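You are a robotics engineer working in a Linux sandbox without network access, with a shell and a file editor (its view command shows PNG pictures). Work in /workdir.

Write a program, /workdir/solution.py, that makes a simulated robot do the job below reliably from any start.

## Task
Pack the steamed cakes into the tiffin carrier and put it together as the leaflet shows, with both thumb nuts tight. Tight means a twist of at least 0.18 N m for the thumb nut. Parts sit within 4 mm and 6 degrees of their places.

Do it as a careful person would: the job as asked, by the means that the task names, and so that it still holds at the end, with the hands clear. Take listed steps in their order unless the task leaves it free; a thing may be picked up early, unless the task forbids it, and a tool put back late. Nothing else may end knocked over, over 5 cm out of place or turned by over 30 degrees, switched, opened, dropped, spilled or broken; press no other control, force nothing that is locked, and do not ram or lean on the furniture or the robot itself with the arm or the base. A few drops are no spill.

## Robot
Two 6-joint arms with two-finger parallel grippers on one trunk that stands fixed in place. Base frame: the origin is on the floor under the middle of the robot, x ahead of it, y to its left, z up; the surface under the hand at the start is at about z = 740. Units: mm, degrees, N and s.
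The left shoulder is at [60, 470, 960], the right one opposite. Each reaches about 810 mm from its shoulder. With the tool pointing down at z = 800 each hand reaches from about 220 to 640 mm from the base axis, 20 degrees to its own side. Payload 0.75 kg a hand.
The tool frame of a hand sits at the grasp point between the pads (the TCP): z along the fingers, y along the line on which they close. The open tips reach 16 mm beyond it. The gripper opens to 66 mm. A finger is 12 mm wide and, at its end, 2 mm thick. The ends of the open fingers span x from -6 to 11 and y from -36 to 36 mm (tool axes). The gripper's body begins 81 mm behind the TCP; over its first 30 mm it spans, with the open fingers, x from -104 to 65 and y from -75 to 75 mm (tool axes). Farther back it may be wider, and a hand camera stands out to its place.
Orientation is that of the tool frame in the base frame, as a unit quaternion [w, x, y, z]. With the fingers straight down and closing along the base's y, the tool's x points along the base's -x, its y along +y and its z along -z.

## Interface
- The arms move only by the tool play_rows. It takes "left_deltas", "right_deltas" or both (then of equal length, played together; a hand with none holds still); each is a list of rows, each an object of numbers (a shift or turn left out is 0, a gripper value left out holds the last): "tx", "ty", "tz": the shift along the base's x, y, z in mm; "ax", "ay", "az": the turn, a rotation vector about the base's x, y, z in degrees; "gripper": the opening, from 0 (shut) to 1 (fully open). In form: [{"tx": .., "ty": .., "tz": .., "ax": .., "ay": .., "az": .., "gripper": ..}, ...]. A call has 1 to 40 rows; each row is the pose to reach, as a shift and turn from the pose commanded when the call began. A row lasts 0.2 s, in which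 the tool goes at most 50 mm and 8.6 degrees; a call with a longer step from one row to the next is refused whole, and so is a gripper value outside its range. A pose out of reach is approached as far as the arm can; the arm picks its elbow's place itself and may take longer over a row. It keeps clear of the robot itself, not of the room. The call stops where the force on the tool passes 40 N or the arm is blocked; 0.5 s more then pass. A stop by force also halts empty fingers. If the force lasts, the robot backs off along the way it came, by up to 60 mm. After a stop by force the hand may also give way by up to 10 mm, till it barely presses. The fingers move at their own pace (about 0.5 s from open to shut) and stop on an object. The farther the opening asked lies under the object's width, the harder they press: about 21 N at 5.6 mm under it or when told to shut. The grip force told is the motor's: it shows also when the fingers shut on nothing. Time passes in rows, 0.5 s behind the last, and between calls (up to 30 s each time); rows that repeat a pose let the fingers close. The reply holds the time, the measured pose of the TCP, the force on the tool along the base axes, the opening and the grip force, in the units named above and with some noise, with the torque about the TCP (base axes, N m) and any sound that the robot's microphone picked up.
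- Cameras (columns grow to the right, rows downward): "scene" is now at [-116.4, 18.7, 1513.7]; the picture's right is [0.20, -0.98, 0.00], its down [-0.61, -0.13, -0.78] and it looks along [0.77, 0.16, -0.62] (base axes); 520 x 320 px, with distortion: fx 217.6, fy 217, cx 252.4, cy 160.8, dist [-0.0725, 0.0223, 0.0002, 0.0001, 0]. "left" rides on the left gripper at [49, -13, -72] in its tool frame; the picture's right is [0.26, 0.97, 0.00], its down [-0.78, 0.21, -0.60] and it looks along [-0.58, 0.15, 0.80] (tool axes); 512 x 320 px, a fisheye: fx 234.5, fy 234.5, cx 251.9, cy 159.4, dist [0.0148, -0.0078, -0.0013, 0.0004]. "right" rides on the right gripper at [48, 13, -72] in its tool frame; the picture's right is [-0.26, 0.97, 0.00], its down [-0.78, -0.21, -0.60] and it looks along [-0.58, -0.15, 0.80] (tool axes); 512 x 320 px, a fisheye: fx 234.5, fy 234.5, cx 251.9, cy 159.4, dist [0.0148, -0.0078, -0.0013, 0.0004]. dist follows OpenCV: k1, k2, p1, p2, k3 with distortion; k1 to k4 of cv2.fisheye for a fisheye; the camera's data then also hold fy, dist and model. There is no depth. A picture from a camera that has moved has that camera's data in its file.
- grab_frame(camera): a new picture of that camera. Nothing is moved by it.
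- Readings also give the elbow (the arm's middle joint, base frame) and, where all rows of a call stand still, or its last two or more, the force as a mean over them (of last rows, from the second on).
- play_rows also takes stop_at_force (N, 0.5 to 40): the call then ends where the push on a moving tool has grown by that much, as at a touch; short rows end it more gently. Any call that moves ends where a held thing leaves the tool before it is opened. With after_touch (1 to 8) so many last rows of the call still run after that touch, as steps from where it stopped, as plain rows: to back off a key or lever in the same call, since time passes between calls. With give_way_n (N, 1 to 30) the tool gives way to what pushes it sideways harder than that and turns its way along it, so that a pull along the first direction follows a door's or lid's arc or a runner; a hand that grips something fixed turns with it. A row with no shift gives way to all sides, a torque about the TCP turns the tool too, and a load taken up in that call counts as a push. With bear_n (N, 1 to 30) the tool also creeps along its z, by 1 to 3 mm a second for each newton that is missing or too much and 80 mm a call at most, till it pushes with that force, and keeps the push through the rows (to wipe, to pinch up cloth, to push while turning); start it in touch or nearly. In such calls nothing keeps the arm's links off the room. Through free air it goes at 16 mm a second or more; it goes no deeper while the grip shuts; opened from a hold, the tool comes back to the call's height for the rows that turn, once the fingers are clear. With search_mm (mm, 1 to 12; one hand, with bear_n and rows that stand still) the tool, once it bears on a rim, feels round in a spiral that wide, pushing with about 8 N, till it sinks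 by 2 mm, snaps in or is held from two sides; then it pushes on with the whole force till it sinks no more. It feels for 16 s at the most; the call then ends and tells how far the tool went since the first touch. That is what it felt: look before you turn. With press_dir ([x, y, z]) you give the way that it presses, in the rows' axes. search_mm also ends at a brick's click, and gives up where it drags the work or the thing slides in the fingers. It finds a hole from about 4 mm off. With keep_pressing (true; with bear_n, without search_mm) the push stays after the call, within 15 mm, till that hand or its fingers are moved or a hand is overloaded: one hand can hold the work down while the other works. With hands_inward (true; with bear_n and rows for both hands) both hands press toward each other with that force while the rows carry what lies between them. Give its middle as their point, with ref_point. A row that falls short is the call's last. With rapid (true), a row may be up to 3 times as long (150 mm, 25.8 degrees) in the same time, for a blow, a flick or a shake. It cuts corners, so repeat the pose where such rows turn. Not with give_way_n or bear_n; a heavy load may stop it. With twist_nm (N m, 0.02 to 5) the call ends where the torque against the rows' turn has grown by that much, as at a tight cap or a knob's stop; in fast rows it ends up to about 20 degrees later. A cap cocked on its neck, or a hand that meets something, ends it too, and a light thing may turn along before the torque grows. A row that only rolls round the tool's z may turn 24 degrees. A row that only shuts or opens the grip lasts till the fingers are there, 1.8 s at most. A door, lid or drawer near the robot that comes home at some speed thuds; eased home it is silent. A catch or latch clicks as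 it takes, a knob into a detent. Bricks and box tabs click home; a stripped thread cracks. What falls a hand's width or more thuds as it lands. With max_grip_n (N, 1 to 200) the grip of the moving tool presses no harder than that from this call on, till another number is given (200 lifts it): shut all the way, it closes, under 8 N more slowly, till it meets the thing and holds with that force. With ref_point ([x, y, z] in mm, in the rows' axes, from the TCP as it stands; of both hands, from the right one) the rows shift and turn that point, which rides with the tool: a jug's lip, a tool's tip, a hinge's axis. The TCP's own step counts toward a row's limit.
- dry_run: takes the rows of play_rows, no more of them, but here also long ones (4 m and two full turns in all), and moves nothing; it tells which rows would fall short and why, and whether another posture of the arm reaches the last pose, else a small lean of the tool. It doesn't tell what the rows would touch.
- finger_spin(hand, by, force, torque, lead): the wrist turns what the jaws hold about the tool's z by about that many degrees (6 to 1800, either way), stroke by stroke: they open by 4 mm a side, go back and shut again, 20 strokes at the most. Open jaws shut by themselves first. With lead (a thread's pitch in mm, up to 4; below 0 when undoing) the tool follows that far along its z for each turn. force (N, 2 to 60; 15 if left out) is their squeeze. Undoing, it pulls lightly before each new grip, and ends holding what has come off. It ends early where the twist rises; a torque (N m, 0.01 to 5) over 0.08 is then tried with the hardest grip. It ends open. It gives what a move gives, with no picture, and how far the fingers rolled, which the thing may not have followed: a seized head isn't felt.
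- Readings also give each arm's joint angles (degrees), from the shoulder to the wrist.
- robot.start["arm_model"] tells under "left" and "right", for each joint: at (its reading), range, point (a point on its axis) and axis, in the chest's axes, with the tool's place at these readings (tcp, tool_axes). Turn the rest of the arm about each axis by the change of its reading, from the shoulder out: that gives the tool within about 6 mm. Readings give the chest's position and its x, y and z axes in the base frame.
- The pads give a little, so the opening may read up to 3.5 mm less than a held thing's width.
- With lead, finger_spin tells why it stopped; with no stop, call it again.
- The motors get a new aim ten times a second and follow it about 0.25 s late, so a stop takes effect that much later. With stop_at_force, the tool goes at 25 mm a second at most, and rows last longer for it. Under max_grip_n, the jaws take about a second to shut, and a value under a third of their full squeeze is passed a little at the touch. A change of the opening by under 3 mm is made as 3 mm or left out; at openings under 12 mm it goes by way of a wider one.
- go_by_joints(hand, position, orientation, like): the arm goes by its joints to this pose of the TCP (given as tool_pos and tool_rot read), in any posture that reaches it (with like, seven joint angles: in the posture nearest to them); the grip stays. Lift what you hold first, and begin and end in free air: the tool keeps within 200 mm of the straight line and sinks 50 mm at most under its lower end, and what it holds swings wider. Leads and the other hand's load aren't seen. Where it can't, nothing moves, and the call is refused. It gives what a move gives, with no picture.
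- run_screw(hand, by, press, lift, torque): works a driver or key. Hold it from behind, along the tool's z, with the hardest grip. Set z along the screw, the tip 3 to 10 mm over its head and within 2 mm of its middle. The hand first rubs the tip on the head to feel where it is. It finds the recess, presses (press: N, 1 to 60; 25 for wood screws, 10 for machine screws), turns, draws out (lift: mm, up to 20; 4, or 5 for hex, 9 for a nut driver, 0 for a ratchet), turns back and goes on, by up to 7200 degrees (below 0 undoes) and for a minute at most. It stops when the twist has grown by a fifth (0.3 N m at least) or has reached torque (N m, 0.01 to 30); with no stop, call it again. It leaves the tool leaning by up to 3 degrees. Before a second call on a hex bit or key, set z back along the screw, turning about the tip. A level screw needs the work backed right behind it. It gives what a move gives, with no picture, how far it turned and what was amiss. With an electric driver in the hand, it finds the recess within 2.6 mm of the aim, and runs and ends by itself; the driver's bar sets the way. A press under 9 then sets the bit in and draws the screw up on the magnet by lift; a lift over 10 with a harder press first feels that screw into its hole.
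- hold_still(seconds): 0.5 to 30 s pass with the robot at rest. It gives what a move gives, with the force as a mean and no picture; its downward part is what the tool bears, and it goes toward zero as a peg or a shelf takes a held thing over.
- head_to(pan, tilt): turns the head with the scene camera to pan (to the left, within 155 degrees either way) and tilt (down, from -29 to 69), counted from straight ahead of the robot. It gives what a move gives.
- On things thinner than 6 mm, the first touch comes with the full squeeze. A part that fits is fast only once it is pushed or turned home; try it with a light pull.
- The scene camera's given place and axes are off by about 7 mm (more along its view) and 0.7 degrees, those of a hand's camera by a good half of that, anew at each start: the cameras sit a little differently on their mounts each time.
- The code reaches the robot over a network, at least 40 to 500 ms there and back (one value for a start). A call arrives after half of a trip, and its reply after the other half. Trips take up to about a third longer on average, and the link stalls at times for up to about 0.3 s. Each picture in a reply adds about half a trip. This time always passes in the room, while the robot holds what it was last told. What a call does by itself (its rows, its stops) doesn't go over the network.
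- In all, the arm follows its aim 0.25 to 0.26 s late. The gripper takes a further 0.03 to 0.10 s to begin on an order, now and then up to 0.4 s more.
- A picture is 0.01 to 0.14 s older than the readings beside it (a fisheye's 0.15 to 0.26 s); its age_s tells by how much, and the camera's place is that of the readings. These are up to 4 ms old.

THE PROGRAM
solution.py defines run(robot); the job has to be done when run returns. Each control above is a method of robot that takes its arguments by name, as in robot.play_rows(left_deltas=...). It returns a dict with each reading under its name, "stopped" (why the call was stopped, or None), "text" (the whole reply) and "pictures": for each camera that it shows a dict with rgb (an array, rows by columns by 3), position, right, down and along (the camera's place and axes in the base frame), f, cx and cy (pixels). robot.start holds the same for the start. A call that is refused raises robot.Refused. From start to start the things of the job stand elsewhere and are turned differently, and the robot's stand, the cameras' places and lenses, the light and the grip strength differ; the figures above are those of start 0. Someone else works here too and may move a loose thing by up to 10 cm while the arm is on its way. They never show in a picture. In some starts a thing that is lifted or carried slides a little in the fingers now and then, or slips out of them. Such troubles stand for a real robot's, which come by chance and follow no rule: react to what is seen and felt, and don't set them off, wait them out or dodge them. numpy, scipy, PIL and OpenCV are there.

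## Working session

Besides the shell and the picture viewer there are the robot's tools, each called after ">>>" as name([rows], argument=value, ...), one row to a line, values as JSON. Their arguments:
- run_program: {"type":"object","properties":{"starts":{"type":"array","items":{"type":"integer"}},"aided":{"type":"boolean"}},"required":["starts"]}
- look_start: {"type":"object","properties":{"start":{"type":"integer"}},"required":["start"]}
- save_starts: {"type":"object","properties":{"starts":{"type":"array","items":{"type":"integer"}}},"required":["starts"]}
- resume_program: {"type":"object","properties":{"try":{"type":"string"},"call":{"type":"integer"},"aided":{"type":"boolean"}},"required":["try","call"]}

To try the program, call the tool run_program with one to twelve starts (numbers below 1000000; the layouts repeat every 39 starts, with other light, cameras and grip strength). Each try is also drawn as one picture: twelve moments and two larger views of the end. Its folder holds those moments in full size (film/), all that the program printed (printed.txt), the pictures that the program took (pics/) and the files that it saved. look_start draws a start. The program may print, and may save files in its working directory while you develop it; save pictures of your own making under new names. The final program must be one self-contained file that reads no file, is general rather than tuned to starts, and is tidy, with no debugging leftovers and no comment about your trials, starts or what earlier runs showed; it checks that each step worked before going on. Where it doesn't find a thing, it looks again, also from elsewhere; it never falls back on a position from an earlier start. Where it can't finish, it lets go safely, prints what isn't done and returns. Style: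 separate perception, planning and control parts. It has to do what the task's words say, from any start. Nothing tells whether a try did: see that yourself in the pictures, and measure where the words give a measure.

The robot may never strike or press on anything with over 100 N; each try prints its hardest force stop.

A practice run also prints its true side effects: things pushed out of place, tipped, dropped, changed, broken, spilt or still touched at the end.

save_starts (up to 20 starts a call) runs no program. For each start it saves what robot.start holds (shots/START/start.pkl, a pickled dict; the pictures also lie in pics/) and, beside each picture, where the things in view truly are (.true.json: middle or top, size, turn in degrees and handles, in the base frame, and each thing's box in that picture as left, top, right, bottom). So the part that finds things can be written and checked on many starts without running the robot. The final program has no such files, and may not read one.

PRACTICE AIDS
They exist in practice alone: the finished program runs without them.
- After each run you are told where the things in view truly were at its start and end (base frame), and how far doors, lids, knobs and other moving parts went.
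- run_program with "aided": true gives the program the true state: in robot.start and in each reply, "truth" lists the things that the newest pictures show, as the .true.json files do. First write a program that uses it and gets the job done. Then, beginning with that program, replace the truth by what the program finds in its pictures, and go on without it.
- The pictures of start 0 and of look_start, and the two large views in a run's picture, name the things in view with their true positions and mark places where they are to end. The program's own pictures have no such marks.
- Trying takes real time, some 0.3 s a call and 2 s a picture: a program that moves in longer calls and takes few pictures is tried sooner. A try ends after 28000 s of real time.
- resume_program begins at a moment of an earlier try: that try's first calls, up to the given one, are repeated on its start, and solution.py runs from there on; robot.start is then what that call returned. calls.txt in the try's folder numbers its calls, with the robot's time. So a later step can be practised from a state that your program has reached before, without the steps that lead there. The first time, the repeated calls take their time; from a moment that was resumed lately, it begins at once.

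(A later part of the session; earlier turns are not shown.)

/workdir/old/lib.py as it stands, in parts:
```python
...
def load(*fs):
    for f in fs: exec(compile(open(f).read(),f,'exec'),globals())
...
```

```bash
cd /workdir && cat src/f_scene.py src/g_plan.py src/h_control.py
```

```text
class Finder:
    """Finds things anywhere in one picture, among the colours that the known things do not explain."""

    TELLS = {"frame": ["wood"], "cover": ["cover"], "handle": ["knob"], "nut": ["brass", "tipped brass"],
             **{kind: ["enamel"] for kind in PANS}, **{kind: [kind] for kind in CAKES}}
    # By family: the height of what shows best, its least area, and how far off its middle may seem.
    MARKS = {"frame": (BASE_TOP, 4000, 60), "pan": (PAN_HEIGHT, 2500, 36), "cover": (PLATE, 3000, 36),
             "handle": (55, 400, 18), "cake": (31, 120, 10), "nut": (10, 100, 8)}
    FLOORS = {"pan": (PLATE, 48), "cover": (PLATE, 80), "frame": (BASE_TOP, 85)}    # height and radius

    def __init__(self, scene, view):
        self.scene, self.view, self.eye = scene, view, view.pose[:3, 3]
        self.explain()

    def explain(self):
        """Works out how far off the known things are in each pixel, and how badly they suit its colour."""
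        view, size = self.view, self.view.free.shape[::-1]
        pixels = view.grid[::2, ::2]
        depth, _, material = cast(self.scene.things, self.eye, view.rays(pixels.reshape(-1, 2) + 0.5))
        self.depth, material = (cv2.resize(np.float32(a).reshape(pixels.shape[:2]), size, interpolation=cv2.INTER_NEAREST)
                                for a in (np.minimum(depth, 2000), material))
        self.unexplained = np.full(view.free.shape, MISFIT, np.float32)
        for index in np.unique(material).astype(int):
            near = cv2.dilate(np.uint8(material == index), np.ones((3, 3), np.uint8)) > 0
            self.unexplained[near] = np.minimum(self.unexplained, view.misfit(index))[near]

    def patches(self, thing):
        """The middle pixels of the largest unexplained patches of the thing's colour."""
        misfit = np.min([self.view.misfit(MATERIAL[name]) for name in self.TELLS[thing.kind]], 0)
        mask = np.uint8((misfit < 5) & (misfit < self.unexplained - 2) & (self.depth < 600) & self.view.shows(self.view.grid))
        count, labels, _, middles = cv2.connectedComponentsWithStats(cv2.morphologyEx(mask, cv2.MORPH_OPEN, np.ones((3, 3))))
        areas = np.bincount(labels.ravel(), (self.depth.ravel() / self.view.focal[0]) ** 2, count)
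        least = self.MARKS[thing.family][1]
        return [middles[k] for k in np.argsort(-areas) if k and least < areas[k] < 22 * least][:4]

    def guesses(self, thing, pixel):
        """Poses in which the thing could rest behind that pixel."""
        mark = self.MARKS[thing.family][0]
        if not thing.small:
            x, y, _ = self.view.on_plane(pixel, BOARD_Z + mark)
            return [flat_pose(x, y, self.scene.ground([x, y, 0]), yaw) for yaw in range(-180, 0, 10)]
        floors = [other.place[2] + self.FLOORS[other.family][0] for other in self.scene.things
                  if other.family in self.FLOORS and self.FLOORS[other.family][1] > norm(
                      self.view.on_plane(pixel, other.place[2] + self.FLOORS[other.family][0] + mark)[:2] - other.place[:2])]
        near_step = floors or abs(self.scene.inset(self.view.on_plane(pixel, BOARD_Z + mark))) < 24
        tilts = {"cake": (80, 20), "nut": (90, 20, 48)}[thing.family][:3 if near_step else 1]
        turns = [np.eye(3), about(1, 180)] + [about(2, a) @ about(1, t) for t in tilts for a in range(0, 360, 30)]
        result = []
        for rotation in turns:
            at = pose((0, 0, max(floors, default=BOARD_Z)), rotation)
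            for _ in range(3):
                at = shifted(at, self.view.on_plane(pixel, apply(at, mark * UP)[2]) - apply(at, mark * UP))
                points = apply(at, SKINS[thing.kind])
                at = raised(at, ((max(floors) if floors else self.scene.ground(points)) - points[:, 2]).max())
            result.append(at)
        return result

    def surface(self, thing):
        """Points of the thing and its riders that face the camera, their materials, and the pixels each stands for."""
        outline = self.view.project(apply(thing.pose, SKINS[thing.kind][::7]))
        low, high = outline.min(0) - 2, outline.max(0) + 2
        step = np.sqrt(np.prod(high - low) / 600)
        rays = self.view.rays(np.stack(np.meshgrid(*map(np.arange, low, high, (step, step))), -1).reshape(-1, 2))
        depth, _, material = cast(self.scene.group(thing), self.eye, rays)
        hit = np.isfinite(depth)
        return self.eye + depth[hit, None] * rays[hit], material[hit], step ** 2

    def compare(self, points, materials):
        """For each point: whether it would show, its misfit, and by how much that is the better one."""
        pixels = self.view.project(points)
        shown = self.view.shows(pixels) & (norm(points - self.eye, axis=-1) < self.view.sample(pixels, self.depth) + 12)
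        misfit = self.view.misfit_at(pixels, materials)
        return shown, misfit, shown * (self.view.sample(pixels, self.unexplained) - misfit)

    def slide(self, thing, at):
        """The best pose beside a guess, and its score."""
        thing.local = at
        points, materials, area = self.surface(thing)
        reach = self.MARKS[thing.family][2]
        steps = np.linspace(-reach, reach, 7 if reach < 20 else 13)
        shifts = np.array(list(itertools.product(steps, steps, [0])))
        scores = area * self.compare(points + shifts[:, None], materials)[2].sum(1)
        return scores.max() * (1 if tilt_of(at) < 1 else 0.93), shifted(at, shifts[scores.argmax()])

    def trial(self, thing, at):
        """Fits the thing from a guess; gives the fit, undone, and a score that is 0 if it does not convince."""
        loose = thing.small and tilt_of(at) > 1
        spread = thing.spread(3, 2, 10) if loose else thing.spread(3 if thing.small else 6, yaw=5)
        self.scene.belief.put(thing, at, spread)
        group = self.scene.group(thing)
        fit = Fit(self.scene.belief, self.view, self.scene.things + group, group).search().refine()
        count, share = fit.support(*group)
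        points, materials, area = self.surface(thing)
        shown, misfit, gain = self.compare(points, materials)
        own = shown & np.isin(materials, [MATERIAL.get(name, -1) for name in
                                          ([thing.kind] if thing.kind in PANS else self.TELLS[thing.kind])])
        good = count >= 14 and share > 0.55 and shown.mean() > 0.5 and area * own.sum() > 25
        good = good and np.median(misfit[own]) < 4 and gain[shown].mean() > 1.5
        self.note(thing, at, count, share, shown, own, misfit, gain, good)
        fit.undo()
        return (area * gain.sum() * (0.93 if loose else 1) * share ** 0.5 if good else 0), fit

    def note(self, *details):
        pass

    def find(self, thing):
        """Tells whether the thing, which is not among the known ones, was found."""
        for pixel in self.patches(thing):
            slid = sorted((self.slide(thing, at) for at in self.guesses(thing, pixel)), key=lambda entry: -entry[0])
            trials = [self.trial(thing, at) for score, at in slid[:4 if thing.small else 2] if score > 0.75 * abs(slid[0][0])]
            score, fit = max(trials, key=lambda entry: entry[0], default=(0, None))
            if score:
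                fit.keep()
                self.scene.accept(thing)
                self.explain()
                return True
        return False


class Scene:
    """The things on the table, and the looks that keep their poses up to date."""

    KINDS = ("board", "table", "frame", "cover") + PANS + ("handle",) + 2 * CAKES + 2 * ("nut",)

    def __init__(self, rig):
        self.rig, self.belief = rig, rig.belief
        self.stock = [self.belief.add(Thing(kind), np.zeros(6)) for kind in self.KINDS]
        self.board, self.table, self.frame = self.stock[:3]
        self.table.parent = self.board
        self.gains, self.seen = {}, {}

    @property
    def things(self):
        return [thing for thing in self.stock if thing.found]

    @property
    def missing(self):
        return [thing for thing in self.stock if not thing.found and thing.parent is None]

    def group(self, thing):
        return [other for other in self.stock if other.rides_on(thing)]

    def accept(self, thing):
        for member in self.group(thing):
            member.found = True

    def forget(self, thing):
        self.belief.put(thing, thing.pose, np.zeros(6))
        for member in self.group(thing):
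            member.found = False

    def inset(self, points):
        """How far inside the board's outline the points lie."""
        return (BOARD_HALF - np.abs(apply(inverse(self.board.pose), points)[..., :2])).min(-1)

    def ground(self, points):
        return np.where(self.inset(points) > 0, BOARD_Z, TABLE_Z)

    def find_board(self, picture):
        """Finds the dark board on the wooden table in a picture of the scene camera."""
        view = View(picture, Node(camera_pose(picture)))
        smooth = cv2.GaussianBlur(view.raw, (0, 0), 1)
        warmth = (smooth[..., 0] - smooth[..., 2]) / (smooth.sum(2) + 30)
        edge = np.linspace(-0.95, 0.95, 20)
        border = np.array([p for s in SIDES for t in edge for p in ((t, s), (s, t))])
        rings = [np.c_[border * BOARD_HALF + (np.abs(border) == 1) * border * off, np.zeros(len(border))]
                 for off in (14, -10, -50)]
        middles = np.array(list(itertools.product(range(340, 660, 7), range(-150, 500, 7), [BOARD_Z])))
        best = (-np.inf, None)
        for yaw in NOMINAL_YAW + np.arange(-12, 13, 2):
            outside, inside, within = (view.sample(view.project(middles[:, None] + ring @ about(2, yaw).T), warmth)
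                                       for ring in rings)
            scores = (np.clip(outside - inside, 0, 0.1) - np.clip(-within - 0.07, 0, 0.2)).mean(1)
            best = max(best, (scores.max(), flat_pose(*middles[scores.argmax()], yaw)), key=lambda entry: entry[0])
        if best[0] > 0.02:
            self.belief.put(self.board, best[1], self.board.spread(14, yaw=1.5))
            self.accept(self.board)
        return self.board.found

    def find_mount(self, arm, picture):
        """Places a hand's camera on its mount by the outlines of the fingers."""
        arm.hand.solids = gripper_solids(arm.gap)
        Fit(self.belief, View(picture, arm.camera), [arm.hand], [arm.hand]).search().refine().keep()

    def hand_view(self, arm, picture=None):
        picture = picture or self.rig.picture(arm.name)
        arm.linkage.read = camera_pose(picture) @ inverse(arm.told_mount)
        view = View(picture, arm.camera)
        view.hide([apply(arm.pose, solid.samples[0]) for solid in gripper_solids(arm.gap)], 3)
        self.balance(view, arm.name)
        return view

    def balance(self, view, name):
        """Scales the colours so that the work board is of its usual grey."""
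        pixels = view.grid[4::8, 4::8].reshape(-1, 2)
        pixels = pixels[view.shows(pixels)]
        material = cast(self.things, view.pose[:3, 3], view.rays(pixels))[2]
        colours = view.sample(pixels[material == MATERIAL["board"]], view.raw)
        colours = colours[np.ptp(colours, axis=1) < 0.3 * colours.max(1)]
        if len(colours) > 60:
            self.gains[name] = 80 / np.maximum(np.median(colours, 0), 20)
        view.image = view.raw * np.float32(self.gains.get(name, 0.8))

    def look(self, arm, *focus, picture=None):
        """Corrects the belief by a picture of that hand; tells whether the things in focus showed."""
        view = self.hand_view(arm, picture)
        for thing in self.things[2:]:
            if thing.parent is None:
                self.belief.loosen(thing, thing.spread(0.25, yaw=0.15))
        self.register(view, [thing for thing in self.things if thing is not self.table
                             and not any(map(thing.rides_on, focus))])
        for thing in focus:
            self.track(view, thing, focus)
        for thing in self.things[2:]:
            count, share = self.seen.get(thing, (0, 0))
            if thing.parent is None and not self.shows(thing) and (thing in focus or count > 30 and share < 0.3):
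                self.find_again(view, thing)
        if self.missing:
            finder = Finder(self, view)
            for thing in self.missing:
                finder.find(thing)
        return all(map(self.shows, focus))

    def register(self, view, firm):
        """Fits the camera to the things that are where they were."""
        self.seen = {}
        for _ in range(3):
            if not firm:
                return
            fit = Fit(self.belief, view, self.things, firm).search().refine()
            self.seen.update({thing: fit.support(thing) for thing in firm})
            good = [thing for thing in firm if self.seen[thing][1] >= 0.4]
            if all(thing in good or self.seen[thing][0] < 6 for thing in firm):
                fit.keep()
                return
            fit.undo()
            firm = good

    def track(self, view, thing, focus):
        """Fits one thing, with those that ride on it, near where it is thought to be."""
        group = [member for member in self.group(thing) if member is thing or member not in focus]
        for wider in (0, 1):
            before = self.belief.saved()
            self.belief.loosen(thing, wider * (thing.spread(5, 5, 8, 8) if thing.parent else thing.spread(8, yaw=6)))
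            fit = Fit(self.belief, view, self.things, group).search().refine()
            self.seen[thing] = fit.support(*group)
            if self.shows(thing):
                fit.keep()
                return
            self.belief.restore(before)

    def find_again(self, view, thing):
        """Looks all over the picture for a thing that is not where it was; it is left there if that fails."""
        before = self.belief.saved()
        self.forget(thing)
        if Finder(self, view).find(thing):
            self.seen[thing] = (np.inf, 1)
        else:
            self.belief.restore(before)
            self.accept(thing)

    def shows(self, thing):
        count, share = self.seen.get(thing, (0, 0))
        return count >= 12 and share > 0.5

# ======================================================================================
# Planning
# ======================================================================================

DOWN = np.diag([-1.0, 1.0, -1.0])


def tool_turn(yaw, lean=0.0, roll=0.0):
    """The tool pointing down with its camera side at yaw + 180; a lean swings its body to that side."""
    return about(2, yaw) @ about(1, -lean) @ about(0, roll) @ DOWN


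def glide(a, b, pace=1.0, laps=0):
    """The poses of a straight move, one a row, starting and ending gently; laps adds turns about z."""
    change = b[:3, :3] @ a[:3, :3].T
    tip = swing(UP, change.T @ UP).T
    twist, tip = yaw_of(change @ tip.T) + 360 * laps, turn_of(tip)
    shift = b[:3, 3] - a[:3, 3]
    length = max(norm(shift) / 40, np.hypot(twist, norm(tip)) / 6.8) / pace
    count = int(length) + (3 if length > 1 else 1)
    speeds = np.minimum(np.minimum(np.arange(count), np.arange(count)[::-1]) + 0.6, 2) if count > 4 else np.ones(count)
    speeds = np.minimum(speeds, 1.3)
    return np.array([pose(a[:3, 3] + s * shift, about(2, s * twist) @ turn(s * tip) @ a[:3, :3])
                     for s in np.cumsum(speeds) / speeds.sum()])


# ======================================================================================
# Control
# ======================================================================================

class Trouble(Exception):
    """A step did not work out."""


class Arm:
    """One arm: its estimated true pose, and moves that make up for the friction in its joints."""

    FRICTION = np.array([0.25, 0.4, 0.33, 0.15, 0.15, 0.2])     # how far a joint trails its aim
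    DRIFT = np.array([0.8, 0.8, 0.8, 0.15, 0.15, 0.15])         # what the joints' errors do not explain
    FULL_GAP = 66.0

    def __init__(self, rig, name):
        self.rig, self.name, belief, start = rig, name, rig.belief, rig.robot.start
        self.chain = Chain(np.add(start["chest position"], start["arm_model"][name]["point"][1]))
        usual = pose(self.chain.shoulder * [1, 0.4, 0] + [350, 0, 850], DOWN)
        errors = np.linalg.solve(self.chain.jacobian(self.chain.joints(usual)), np.diag([4, 4, 3, 3, 3, 3]))
        self.linkage = belief.add(Linkage(self.chain), errors)
        self.hand = belief.add(Node(np.eye(4), self.linkage), self.DRIFT)
        self.gap, self.held = self.FULL_GAP, None
        self.update(start)
        self.told_mount = inverse(self.linkage.read) @ camera_pose(start["pictures"][name])
        self.camera = belief.add(Node(self.told_mount, self.hand), [3, 3, 3.5, 0.2, 0.2, 0.2])

    @property
    def pose(self):
        return self.hand.pose

    def update(self, reply):
        joints = np.delete(reply[self.name + "_joint angles"], 2)
        w, *xyz = reply[self.name + "_tool_rot"]
        if self.linkage.joints is not None:
            share = np.exp(-norm((joints - self.linkage.joints) / [40, 40, 60, 80, 80, 200]))
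            self.hand.local = moved(np.eye(4), share * step_between(np.eye(4), self.hand.local))
            self.rig.belief.fade(self.hand, share)
            self.rig.belief.loosen(self.hand, self.DRIFT * np.sqrt(1 - share ** 2))
        self.linkage.joints = joints
        self.linkage.read = pose(reply[self.name + "_tool_pos"], Rotation.from_quat([*xyz, w]).as_matrix())
        self.gap = reply[self.name + "_finger_gap"]

    def joints_for(self, poses):
        """The joint readings at which the tool truly has these poses."""
        return self.chain.joints(np.asarray(poses) @ inverse(self.hand.local)) - self.linkage.local

    def slack(self, poses):
        return self.chain.slack(self.joints_for(poses))

    def play(self, rows, **options):
        return self.rig.call("play_rows", **{self.name + "_deltas": rows}, **options)

    def follow(self, poses, gap=None, **options):
        """Goes through the poses, one a row; tells why it stopped early, if it did."""
        first = self.joints_for(self.pose)
        joints = np.vstack([first, self.joints_for(poses)])
        push = np.zeros_like(joints)
        for k in range(1, len(joints)):
            push[k] = np.clip(push[k - 1] + 6 * (joints[k] - joints[k - 1]), -self.FRICTION, self.FRICTION)
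        aims = [self.chain.tool(q) for q in [*(joints + push), joints[-1] + push[-1], joints[-1]]]
        origin, rows = aims[0], []
        for index, aim in enumerate(aims[1:], 2):
            step = step_between(origin, aim)
            rows.append(dict(zip(("tx", "ty", "tz", "ax", "ay", "az"), map(float, step))))
            if gap is not None:
                rows[-1]["gripper"] = float(np.clip(gap / self.FULL_GAP, 0, 1))
            if len(rows) == 40 or norm(step[3:]) > 160 or index == len(aims):
                stopped = self.play(rows, **options)["stopped"]
                if stopped:
                    return stopped
                origin, rows = aim, []
        return None

    def move(self, target, pace=1.0, **options):
        """Goes straight to a nearby pose."""
        return self.follow(glide(self.pose, target, pace), **options)

    def settle(self, target, within=1.0, tries=4):
        """Corrects the pose in free air until it is that near, in mm and in half degrees."""
        for _ in range(tries):
            if norm(step_between(self.pose, target) * [1, 1, 0.5, 1, 1, 2]) < within:
                break
            self.move(target)

    def grip(self, gap, force=200):
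        self.play([{"gripper": float(np.clip(gap / self.FULL_GAP, 0, 1))}] * 2, max_grip_n=force)


class Rig:
    """The robot, with the belief about its arms kept up to date."""

    def __init__(self, robot):
        self.robot, self.belief = robot, Belief()
        self.left, self.right = self.arms = Arm(self, "left"), Arm(self, "right")
        self.reply = robot.start

    def other(self, arm):
        return self.right if arm is self.left else self.left

    def call(self, control, **arguments):
        self.reply = getattr(self.robot, control)(**arguments)
        for arm in self.arms:
            arm.update(self.reply)
        return self.reply

    def picture(self, name):
        return self.robot.grab_frame(camera=name)["pictures"][name]
```

```bash
cd /workdir && cat dev/debug.py dev/lib.py dev/om.py dev/t5.py dev/mk.sh; cat dev/x4.py
```

```text
# ---------------- dev only ----------------
import pickle, time
np.set_printoptions(linewidth=220,suppress=True,precision=1)
KIND=lambda n:n.replace('tiffin ','').replace('steamed ','').replace('carrying ','').replace('thumb ','').replace('black work ','')
DRAW=True; LOUD=False; LOGF=None
def log(*a):
    if LOGF: print(*a,file=LOGF,flush=True)
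    elif LOUD: print(*a)
class Tap:
    """records calls"""
    def __init__(s,robot): s._r=robot; s.start=robot.start; s.Refused=robot.Refused; s.log=[]; s.n=0; s.truth=robot.start.get('truth'); s.t=0
    def __getattr__(s,k):
        if k.startswith('__'): raise AttributeError(k)
        f=getattr(s._r,k)
        def g(**a):
            r=f(**a); s.n+=1; s.truth=r.get('truth') or s.truth; s.t=r.get('time_s',s.t)
            s.log.append((k,a,{x:({c:{y:w for y,w in p.items() if y!='rgb'} for c,p in v.items()} if x=='pictures' else v) for x,v in r.items()}))
            if k=='grab_frame': s.log[-1][2]['jpg']=cv2.imencode('.png',r['pictures'][a['camera']]['rgb'])[1]
            if r.get('stopped'): log(f'  [{s.n}] stopped:',r['stopped'])
            for l in r.get('text','').split('\n'):
                if l.startswith('heard'): log(f'  [{s.n}] SOUND',l)
            return r
        return g
    def save(s): pickle.dump(dict(start=s.start,log=s.log),open('log.pkl','wb'))
def overlay(view,things,scale=2):
    im=cv2.resize(np.clip(view.raw,0,255).astype(np.uint8)[...,::-1],None,fx=scale,fy=scale,interpolation=cv2.INTER_CUBIC)
    e=visible_edges(view,things,[t for t in things if t.kind!='table']); off,cl=match_edges(view,e,2)
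    for p,o,c in zip(e['pixels'],off,cl):
        cv2.circle(im,tuple(np.rint(((p+.5)*scale-.5)*4).astype(int)),int(scale*1.6),(0,255,0) if c>.25 and abs(o)<1.3 else (0,0,255),-1,cv2.LINE_AA,2)
    return im
def show(p): return f'{p[:3,3]} yaw {yaw_of(p):.1f} tilt {tilt_of(p):.1f}'
def middle(t): return apply(t.pose,[0,0,(SKINS[t.kind][:,2].max())/2]) if t.kind in SKINS else t.place
def versus(t,truth):
    c=[x for x in truth or [] if KIND(x['name'])==t.kind]
    if not c: return ''
    x=min(c,key=lambda x:norm(middle(t)-x['centre']))
    return f"true{np.round(middle(t)-x['centre']).astype(int)} tilt {tilt_of(t.pose):.0f}/{x.get('tilt',0)}"+('' if t.small else f" dyaw {wrap(yaw_of(t.pose)-x['yaw'],180):.0f}")
_hv=Scene.hand_view
def hand_view(self,*a): self.last=_hv(self,*a); return self.last
Scene.hand_view=hand_view
_look=Scene.look
def look(self,arm,*focus,**k):
    t0=time.process_time(); had=self.things; r=_look(self,arm,*focus,**k); R=self.rig.robot; n=R.n
    if DRAW: cv2.imwrite(f'o{n:04d}{arm.name[0] if n==0 else ""}.jpg',overlay(self.last,self.things),[1,85])
    bad=[(t.kind,int(c),round(float(s),2)) for t,(c,s) in self.seen.items() if 12<c<1e9 and s<.45 and t not in focus]
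    log(f'  [{n}] t={R.t:.0f} look {time.process_time()-t0:.1f}s',*[f'{t.kind} {self.seen[t][0]:.0f} {self.seen[t][1]:.2f} {versus(t,R.truth)};' for t in focus if t in self.seen],'BAD '+str(bad) if bad else '')
    for t in self.things:
        if t not in had or self.seen.get(t,(0,))[0]>1e9: log('     FOUND',t.kind,show(t.pose),versus(t,R.truth))
    return r
Scene.look=look
NOTE=False
def note(self,thing,at,count,share,shown,own,misfit,gain,good):
    if NOTE: log(f'       trial {thing.kind} {thing.place} tilt {tilt_of(at):.0f}>{tilt_of(thing.pose):.0f} n {count} share {share:.2f} shown {shown.mean():.2f} own {own.sum()} mis {np.median(misfit[own]) if own.any() else -1:.1f} gain {gain[shown].mean() if shown.any() else 0:.1f}',good)
Finder.note=note
import sys,pickle,json,glob,os
for f in sorted(glob.glob('/workdir/src/*.py'))+['/workdir/dev/debug.py']: exec(compile(open(f).read(),f,'exec'),globals())
def layout(s):
    return sum([json.load(open(f'/workdir/shots/{s}/pics/000_{c}.true.json'))['things'] for c in('scene','left','right')],[])
class Still:
    Refused=Exception
    def __init__(s,n): s.start=pickle.load(open(f'/workdir/shots/{n}/start.pkl','rb')); s.start['truth']=layout(n)
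def sheet(ims,cols,name='/workdir/v/a.png'):
    ims=list(ims)
    while len(ims)%cols: ims.append(ims[0]*0)
    cv2.imwrite(name,np.vstack([np.hstack(ims[i:i+cols]) for i in range(0,len(ims),cols)]))
import sys,cv2,numpy as np,glob
# om.py run_start cols scale numbers... : overlays (o) or raw pictures (p prefix); crop with CROP=x0,y0,x1,y1
import os
r,_,st=sys.argv[1].partition(':')
d=glob.glob(f'/workdir/runs/{int(r):03d}_start{st or "*"}')[0]; cols=int(sys.argv[2]); s=float(sys.argv[3]); ims=[]
crop=[int(v) for v in os.environ.get('CROP','0,0,512,320').split(',')]
for n in sys.argv[4:]:
    f=glob.glob(f'{d}/pics/{int(n[1:]):03d}_*.png')[0] if n[0]=='p' else f'{d}/o{int(n):04d}.jpg'
    im=cv2.imread(f); k=im.shape[0]//320; im=im[k*crop[1]:k*crop[3],k*crop[0]:k*crop[2]]
    im=cv2.resize(im,(int((crop[2]-crop[0])*s),int((crop[3]-crop[1])*s)),interpolation=cv2.INTER_AREA if k>s else cv2.INTER_CUBIC)
    cv2.putText(im,n,(5,18),0,0.6,(0,0,255),2); ims.append(im)
while len(ims)%cols: ims.append(np.zeros_like(ims[0]))
cv2.imwrite('/workdir/v/a.png',np.vstack([np.hstack(ims[i:i+cols]) for i in range(0,len(ims),cols)]))
from lib import *
import lib
lib.DRAW=False
for s in (map(int,sys.argv[1:]) if sys.argv[1:] else range(39)):
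    if sys.argv[1:]: lib.LOUD=lib.NOTE=True
    R=Tap(Still(s)); rig=Rig(R); sc=Scene(rig); t0=time.time()
    ok=sc.find_board(R.start['pictures']['scene']); b0=versus(sc.board,R.truth); t1=time.time()-t0
    ims=[]
    for a in rig.arms: sc.find_mount(a,R.start['pictures'][a.name])
    for a in rig.arms: sc.look(a,picture=R.start['pictures'][a.name]); ims.append(overlay(sc.last,sc.things))
    out=[]
    for t in sc.things[2:]:
        x=min([x for x in R.truth if KIND(x['name'])==t.kind],key=lambda x:norm(middle(t)-x['centre']))
        if norm(middle(t)-x['centre'])>9 or abs(tilt_of(t.pose)-x['tilt'])>12 or (not t.small and abs(wrap(yaw_of(t.pose)-x['yaw'],180))>4): out.append((t.kind,versus(t,R.truth)))
    print(s,ok,b0,'->',versus(sc.board,R.truth),f'{t1:.1f} {time.time()-t0:.1f}s found',len(sc.things)-2,out)
    sheet(ims,2)
#!/bin/bash
cd /workdir; cat src/*.py "$@" > solution.py
def run(robot):
    t0=time.time(); print('wall start',t0%10000); robot,rig,sc=aided_start(robot); L,R=rig.arms
    b=sc.of_kind('board')[0].place; print('board',b)
    go(R,pose((300,-300,1000),tool_turn(0)))
    try:
        if abs(b[1]-B27[1])<3: frame_test(robot,rig,sc,L,R)
        elif abs(b[1]-B14[1])<3: cake_test(robot,rig,sc,L,R)
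        else: nut_test(robot,rig,sc,L,R)
    finally: robot.save(); print('real',time.time()-t0,'robot',rig.reply['time_s'],'wall end',time.time()%10000)
def brief(r): return ' | '.join(l for l in r['text'].split('\n') if not l.startswith(('right_','chest','head','left_elbow','left_joint','truth')))[:500]
def tr(robot,k): return [(t['centre'],t['yaw'],t['tilt']) for t in robot.truth if KIND(t['name'])==k]
def frame_test(robot,rig,sc,L,R):
    fr=sc.of_kind('frame')[0]
    for p,y,l in(((330,250,1030),0,-10),((420,280,1030),-140,-20)):
        go(L,pose(p,tool_turn(y,l))); sc.look(L)
    s=1 if apply(fr.pose,[SPAN,0,0])[1]>fr.place[1] else -1
    G=lambda:pose(apply(fr.pose,[s*SPAN,0,ROD_TOP-16]),tool_turn(180,-25))@pose([-2,0,0])
    go(L,raised(G(),50),gap=30); sc.look(L); t=G(); go(L,t,pace=.4); L.settle(t,1.5)
    L.grip(0); print('gap',L.gap,rig.reply['left_grip_force']); sc.belief.attach(fr,L.hand)
    for dz in(12,20,20):
        go(L,raised(L.pose,dz),pace=.3); sc.belief.loosen(fr,[2,2,2,2,2,2]); sc.look(L,fr); print(show(fr.pose),'hand',show(L.pose),rig.reply['left_ft_force'],rig.reply['left_torque'],L.gap,tr(robot,'frame'))
    c=pose(fr.place); D=pose([-20,120,0])@c@flat_pose(0,0,0,15)@inverse(c)
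    go(L,D@L.pose,pace=.5); sc.belief.loosen(fr,[2,2,2,2,2,2]); sc.look(L,fr); print(show(fr.pose),tr(robot,'frame'))
    go(L,raised(L.pose,749-fr.place[2]-4),pace=.3); print(rig.reply['left_ft_force']); L.grip(30); sc.belief.attach(fr,None)
    sc.belief.put(fr,flat_pose(*fr.place[:2],749,yaw_of(fr.pose)),[5,5,0,0,0,4])
    go(L,raised(L.pose,50)); sc.look(L,fr); print(show(fr.pose),tr(robot,'frame'))
def cake_test(robot,rig,sc,L,R):
    pan=sc.of_kind('pink pan')[0]; cake=max(sc.of_kind('brown cake'),key=lambda n:n.place[1])
    for p,y,l in(((330,430,1000),0,0),((400,520,1000),60,-10)):
        go(L,pose(p,tool_turn(y,l))); sc.look(L)
    G=lambda:pose(cake.place+[0,0,26],tool_turn(70))@pose([-2,0,0])
    go(L,raised(G(),50),gap=60); sc.belief.loosen(cake,[3,3,0,0,0,0]); sc.look(L,cake)
    t=G(); go(L,t,pace=.4); L.settle(t,1.5); print('err',step_between(t,L.pose))
    L.grip(0,4); print(brief(rig.reply)); sc.belief.attach(cake,L.hand)
    go(L,raised(L.pose,80)); sc.belief.loosen(cake,[1.5,1.5,1.5,2,2,0]); sc.look(L,cake); print('in hand',cake.local[:3,3],cake.local[:3,2]*57,brief(rig.reply))
    def goal(z):
        p=pose(apply(pan.pose,[-SEAT,0,PLATE+z]),about(2,70-yaw_of(L.pose@DOWN4))@swing(cake.pose[:3,2],UP)@cake.pose[:3,:3]); return p@inverse(cake.local)
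    def report(): print('cake',cake.place-apply(pan.pose,[-SEAT,0,PLATE]),sc.belief.doubt(cake,pan)[:3],'tilt',round(tilt_of(cake.pose),1),rig.reply['left_ft_force'],L.gap)
    go(L,goal(65)); sc.look(L,cake); report()
    t=goal(14); go(L,t,pace=.5); L.settle(t,1); sc.look(L,cake); report()
    go(L,goal(1),pace=.2); sc.look(L,cake); report()
    L.grip(L.gap+9,4); sc.belief.attach(cake,pan); print(brief(rig.reply))
    go(L,raised(L.pose,60)); sc.belief.loosen(cake,[2,2,2,2,2,0]); sc.look(L,cake); report(); print(tr(robot,'brown cake'),tr(robot,'pink pan'))
DOWN4=pose((0,0,0),DOWN)
def nut_test(robot,rig,sc,L,R):
    fr=sc.of_kind('frame')[0]; nut=max(sc.of_kind('nut'),key=lambda n:n.place[1])
    for p,y,l in(((330,330,1000),0,0),((420,400,1000),-60,-10)):
        t=pose(p,tool_turn(y,l)); go(L,t); sc.look(L)
    G=lambda:pose(nut.place+[0,0,22],tool_turn(0))
    go(L,raised(G(),150),gap=45); go(L,raised(G(),30)); sc.belief.loosen(nut,[3,3,0,0,0,0]); sc.look(L,nut)
    t=G(); go(L,t,pace=.4); L.settle(t,1.2); print('err',step_between(t,L.pose))
    L.grip(0); print('gap',L.gap); sc.belief.attach(nut,L.hand)
    go(L,raised(L.pose,220)); sc.belief.loosen(nut,[1.5,1.5,1.5,2,2,0]); sc.look(L,nut); print('in hand',nut.local[:3,3],nut.local[:3,2]*57)
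    def goal(z):
        p=pose(apply(fr.pose,[-SPAN,0,ROD_TOP+z]),about(2,100-yaw_of(L.pose@DOWN4))@swing(nut.pose[:3,2],UP)@nut.pose[:3,:3]); return p@inverse(nut.local)
    def report(): print('nut',nut.place-apply(fr.pose,[-SPAN,0,ROD_TOP]),'tilt',round(tilt_of(nut.pose),1),rig.reply['left_ft_force'],rig.reply['left_torque'],L.gap,'j6',L.linkage.joints[5],'z',L.pose[2,3],'t',rig.reply['time_s'])
    go(L,goal(20)); sc.look(L,nut)
    t=goal(5); go(L,t,pace=.5); L.settle(t,.8,4); sc.belief.loosen(nut,[.1,.1,.1,.2,.2,0]); sc.look(L,nut); report()
    L.settle(goal(3),.6,5); report()
    go(L,goal(-6),pace=.1); sc.belief.loosen(nut,[.5,.5,2,1,1,0]); sc.look(L,nut); report()
    sc.belief.attach(nut,fr)
    def roll(a,n,dz=0,**k):
        z=L.linkage.read[:3,2]
        return L.play([dict(ax=float(z[0]*a*i/n),ay=float(z[1]*a*i/n),az=float(z[2]*a*i/n)) for i in range(1,n+1)],**k)
    for i in range(6):
        r=roll(176,8,twist_nm=.15,bear_n=2); sc.belief.loosen(nut,[.3,.3,2,1,1,0]); sc.look(L,nut); report()
        if i==0: print(brief(r))
        L.grip(33); t=pose(nut.place+[0,0,22],about(2,yaw_of(L.pose@DOWN4))@DOWN); L.settle(t,1,1); roll(-176,8); print(L.pose[:3,3]-t[:3,3]); L.grip(0)
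    L.grip(40); go(L,raised(L.pose,30)); sc.look(L,nut); report(); print(tr(robot,'nut'))
B27=(445,135); B14=(445,285)
```

View /workdir/v/m0.png

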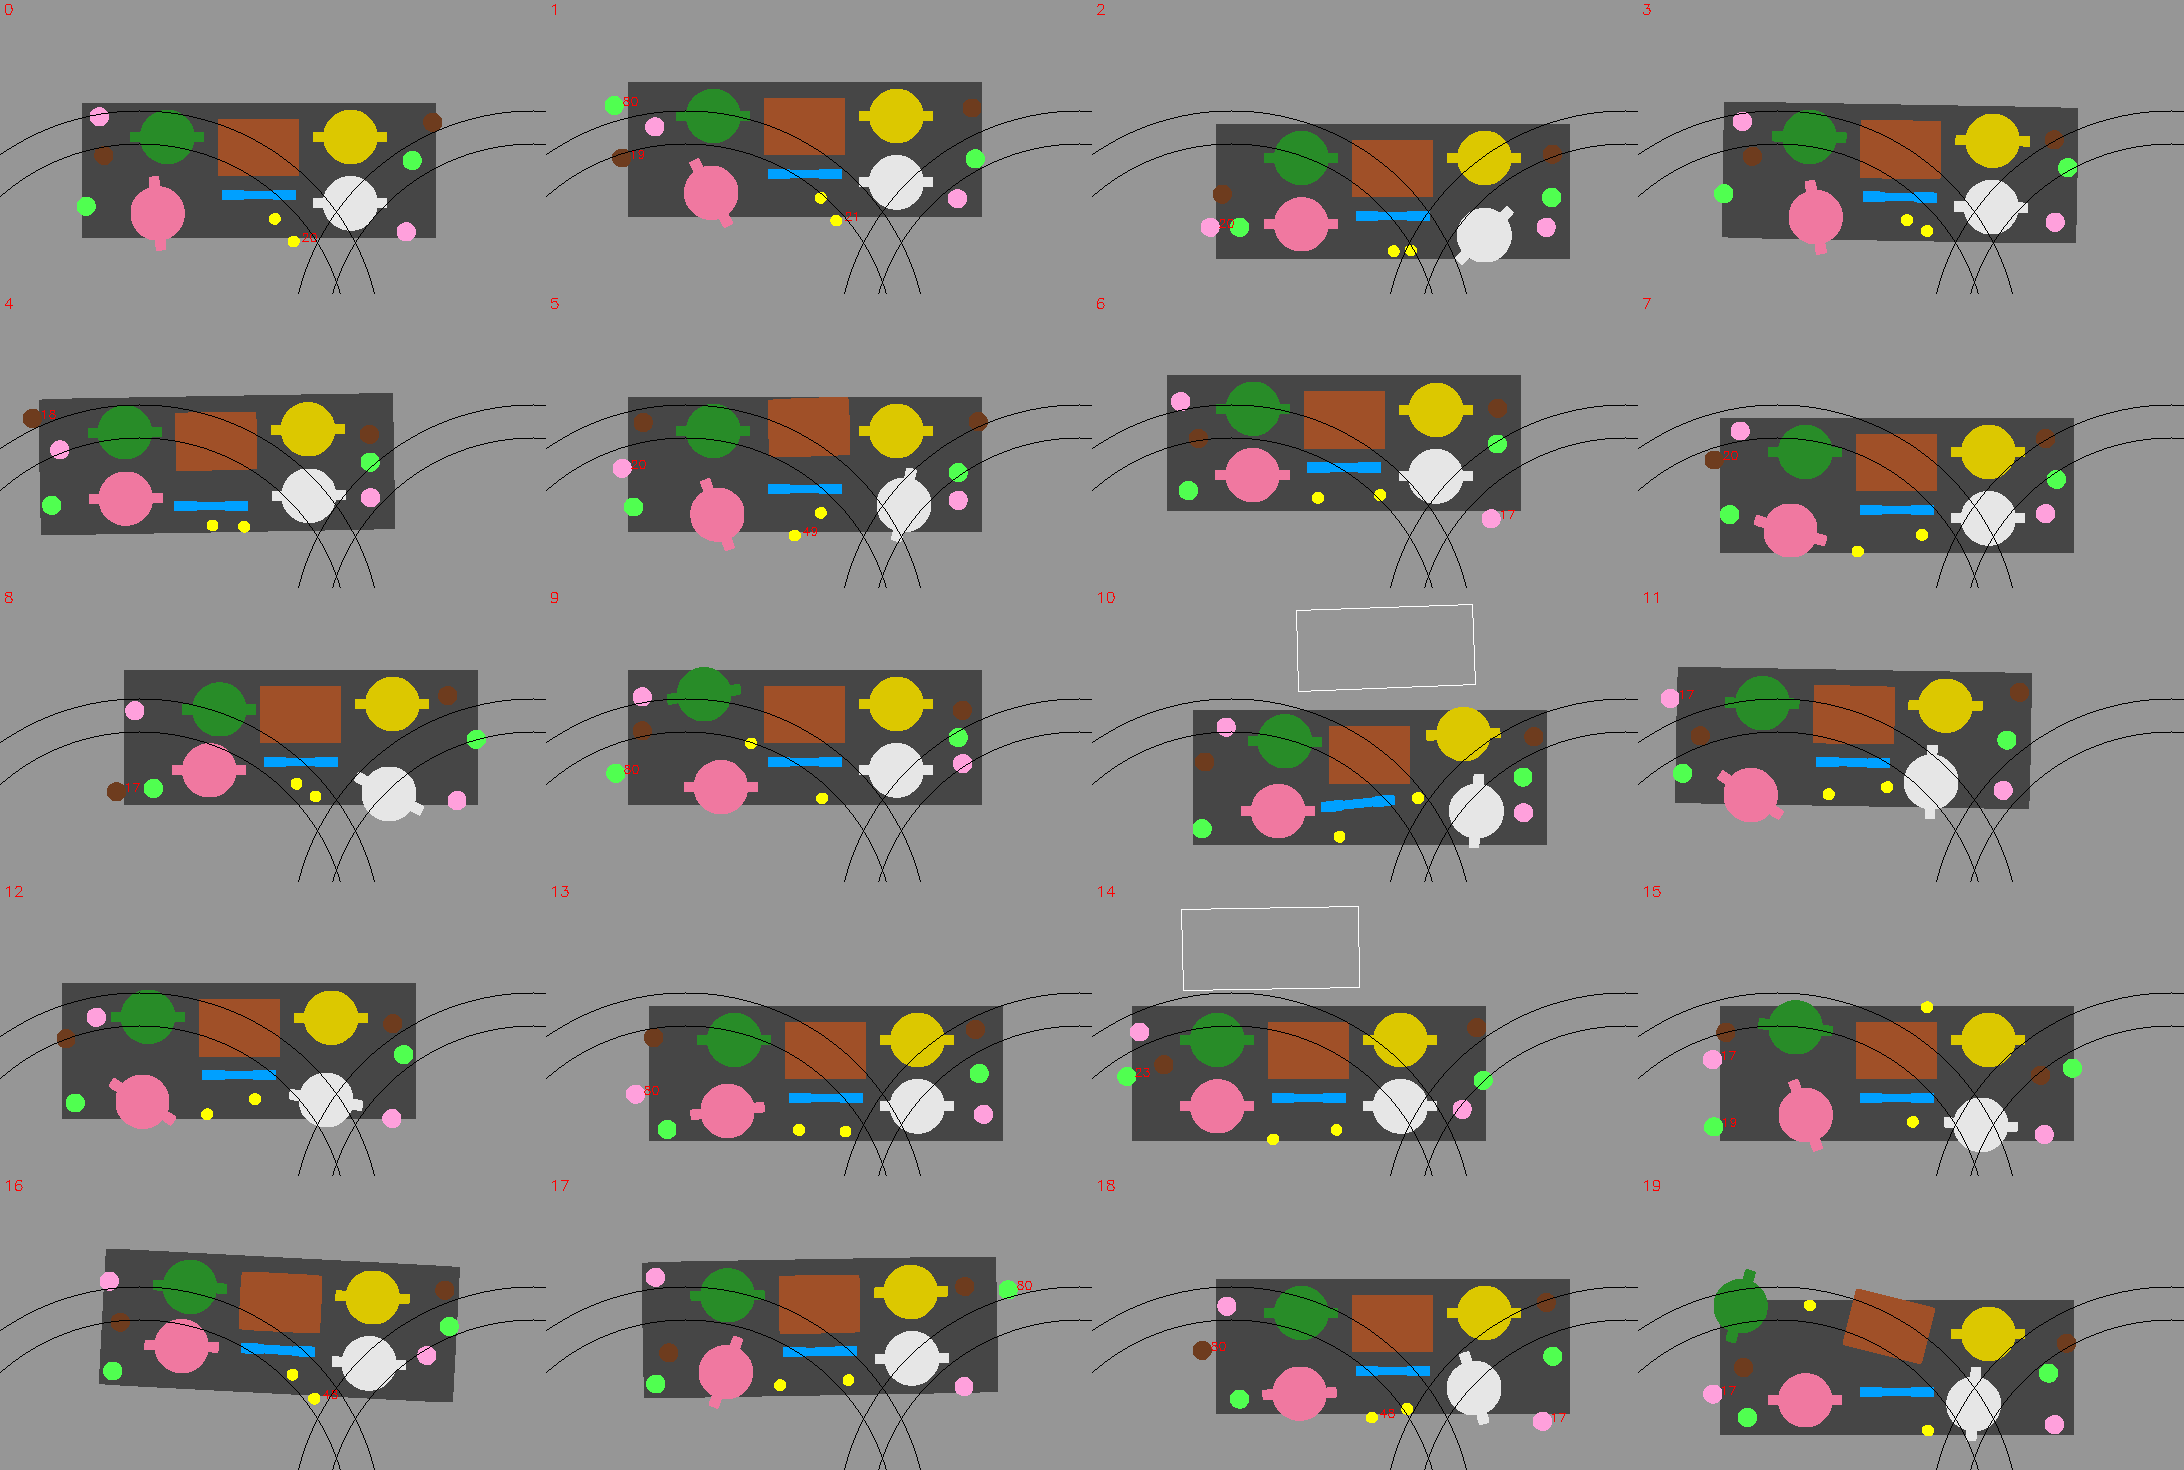

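View /workdir/start0/pics/000_scene.png

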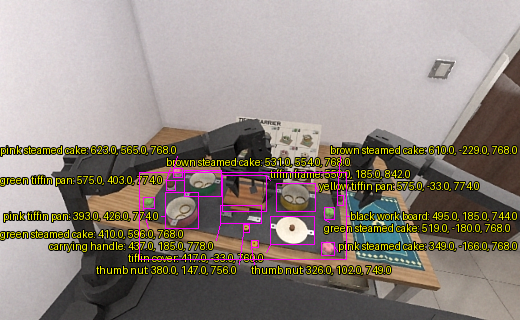

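```bash
cd /workdir && ls runs runs/010* | head -80; python3 -c "
import json
d=json.load(open('shots/0/pics/000_scene.true.json'))
for t in d['things']: print({k:v for k,v in t.items() if k!='box'})
"; tail -30 runs/010_start27/printed.txt
```

```text
runs:
002_start1
004_start0
005_start15
006_start15
007_start15
008_start14
009_start14
010_start14
010_start21
010_start27

runs/010_start14:
calls.txt
film
film.png
log.pkl
o0000.jpg
o0003.jpg
o0005.jpg
o0007.jpg
o0011.jpg
o0013.jpg
o0018.jpg
o0020.jpg
o0023.jpg
pics
printed.txt
solution.py

runs/010_start21:
calls.txt
film
film.png
log.pkl
o0000.jpg
o0003.jpg
o0005.jpg
o0008.jpg
o0013.jpg
o0015.jpg
o0021.jpg
o0025.jpg
o0027.jpg
o0033.jpg
o0039.jpg
o0045.jpg
o0051.jpg
o0057.jpg
o0064.jpg
pics
printed.txt
solution.py

runs/010_start27:
calls.txt
film
film.png
log.pkl
o0000.jpg
o0003.jpg
o0005.jpg
o0007.jpg
o0013.jpg
o0015.jpg
o0017.jpg
o0019.jpg
o0023.jpg
pics
printed.txt
solution.py
{'name': 'tiffin frame', 'centre': [550.0, 185.0, 842.0], 'size': [190.0, 135.0, 187.0], 'yaw': -90.0, 'tilt': 0, 'foot_top_z': [749.0, 936.0]}
{'name': 'green tiffin pan', 'centre': [575.0, 403.0, 774.0], 'size': [174.0, 126.0, 50.0], 'yaw': -90.0, 'tilt': 0, 'foot_top_z': [749.0, 799.0]}
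{'name': 'green steamed cake', 'centre': [410.0, 596.0, 768.0], 'size': [42.0, 42.0, 38.0], 'yaw': 114.0, 'tilt': 0, 'foot_top_z': [749.0, 787.0]}
{'name': 'green steamed cake', 'centre': [519.0, -180.0, 768.0], 'size': [42.0, 42.0, 38.0], 'yaw': -94.0, 'tilt': 0, 'foot_top_z': [749.0, 787.0]}
{'name': 'yellow tiffin pan', 'centre': [575.0, -33.0, 774.0], 'size': [174.0, 126.0, 50.0], 'yaw': -90.0, 'tilt': 0, 'foot_top_z': [749.0, 799.0]}
{'name': 'brown steamed cake', 'centre': [531.0, 554.0, 768.0], 'size': [42.0, 42.0, 38.0], 'yaw': -176.0, 'tilt': 0, 'foot_top_z': [749.0, 787.0]}
{'name': 'brown steamed cake', 'centre': [610.0, -229.0, 768.0], 'size': [42.0, 42.0, 38.0], 'yaw': 92.0, 'tilt': 0, 'foot_top_z': [749.0, 787.0]}
{'name': 'pink tiffin pan', 'centre': [393.0, 426.0, 774.0], 'size': [174.0, 126.0, 50.0], 'yaw': 6.0, 'tilt': 0, 'foot_top_z': [749.0, 799.0]}
{'name': 'pink steamed cake', 'centre': [623.0, 565.0, 768.0], 'size': [42.0, 42.0, 38.0], 'yaw': -167.0, 'tilt': 0, 'foot_top_z': [749.0, 787.0]}
{'name': 'pink steamed cake', 'centre': [349.0, -166.0, 768.0], 'size': [42.0, 42.0, 38.0], 'yaw': 43.0, 'tilt': 0, 'foot_top_z': [749.0, 787.0]}
{'name': 'tiffin cover', 'centre': [417.0, -33.0, 760.0], 'size': [174.0, 127.0, 22.0], 'yaw': -90.0, 'tilt': 0, 'foot_top_z': [749.0, 771.0]}
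{'name': 'carrying handle', 'centre': [437.0, 185.0, 778.0], 'size': [174.0, 22.0, 58.0], 'yaw': -90.0, 'tilt': 0, 'foot_top_z': [749.0, 807.0]}
{'name': 'thumb nut', 'centre': [326.0, 102.0, 749.0], 'size': [26.0, 26.0, 15.0], 'yaw': 25.0, 'tilt': 20, 'foot_top_z': [736.0, 762.0]}
{'name': 'thumb nut', 'centre': [380.0, 147.0, 756.0], 'size': [26.0, 26.0, 15.0], 'yaw': -90.0, 'tilt': 0, 'foot_top_z': [749.0, 764.0]}
{'name': 'black work board', 'centre': [495.0, 185.0, 744.0], 'size': [840.0, 320.0, 9.0], 'yaw': -90.0, 'tilt': 0, 'foot_top_z': [740.0, 749.0]}
wall start 2372.148823738098
  [0] look 0.3s [] 
  [0] look 0.3s [] 
board [444.7 135.  749. ]
  [3] look 0.2s [] 
  [5] look 0.4s [] BAD [('pink cake', 18, 0.22)]
  [7] look 0.2s [] 
gap 5.6 29.2
  [13] look 0.2s [('frame', 243, 0.94)] BAD [('green cake', 51, 0.51)]
[497.7 137.7 749.9] yaw -88.8 tilt 0.8 hand [493.7 211.9 919. ] yaw -0.1 tilt 23.5 [4.7, -3.2, -4.0] [-0.12, 0.16, 0.12] 5.6 [([498.0, 137.0, 843.0], -89.0, 0)]
  [15] look 0.3s [('frame', 250, 0.93)] BAD [('pink pan', 115, 0.46)]
[496.7 150.9 757.2] yaw -88.8 tilt 4.9 hand [493.1 212.3 932.1] yaw -0.8 tilt 22.7 [6.9, -5.9, -7.1] [0.32, 0.11, 0.09] 5.9 [([497.0, 143.0, 850.0], -89.0, 5)]
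  [17] look 0.4s [('frame', 258, 0.91)] BAD [('green cake', 51, 0.49), ('pink pan', 77, 0.19)]
[495.8 161.9 773.3] yaw -90.1 tilt 8.7 hand [493.6 212.6 952.1] yaw -1.0 tilt 22.7 [4.2, -3.8, -7.9] [0.27, 0.02, 0.0] 6.3 [([494.0, 148.0, 865.0], -90.0, 9)]
  [19] look 0.3s [('frame', 248, 0.08)] BAD [('green pan', 40, 0.5), ('green cake', 42, 0.48), ('pink pan', 115, 0.13), ('frame', 248, 0.08)]
[479.1 280.1 784.1] yaw -74.7 tilt 8.4 [([502.0, 285.0, 872.0], -44.0, 12)]
[0.6, 0.7, -1.2]
  [23] look 0.3s [('frame', 198, 0.9)] BAD [('green pan', 77, 0.51), ('pink pan', 228, 0.07)]
[492.5 281.6 749. ] yaw -55.8 tilt 0.0 [([492.0, 281.0, 842.0], -56.0, 0)]
real 46.00349807739258 robot 37.8 wall end 2418.152325153351
```

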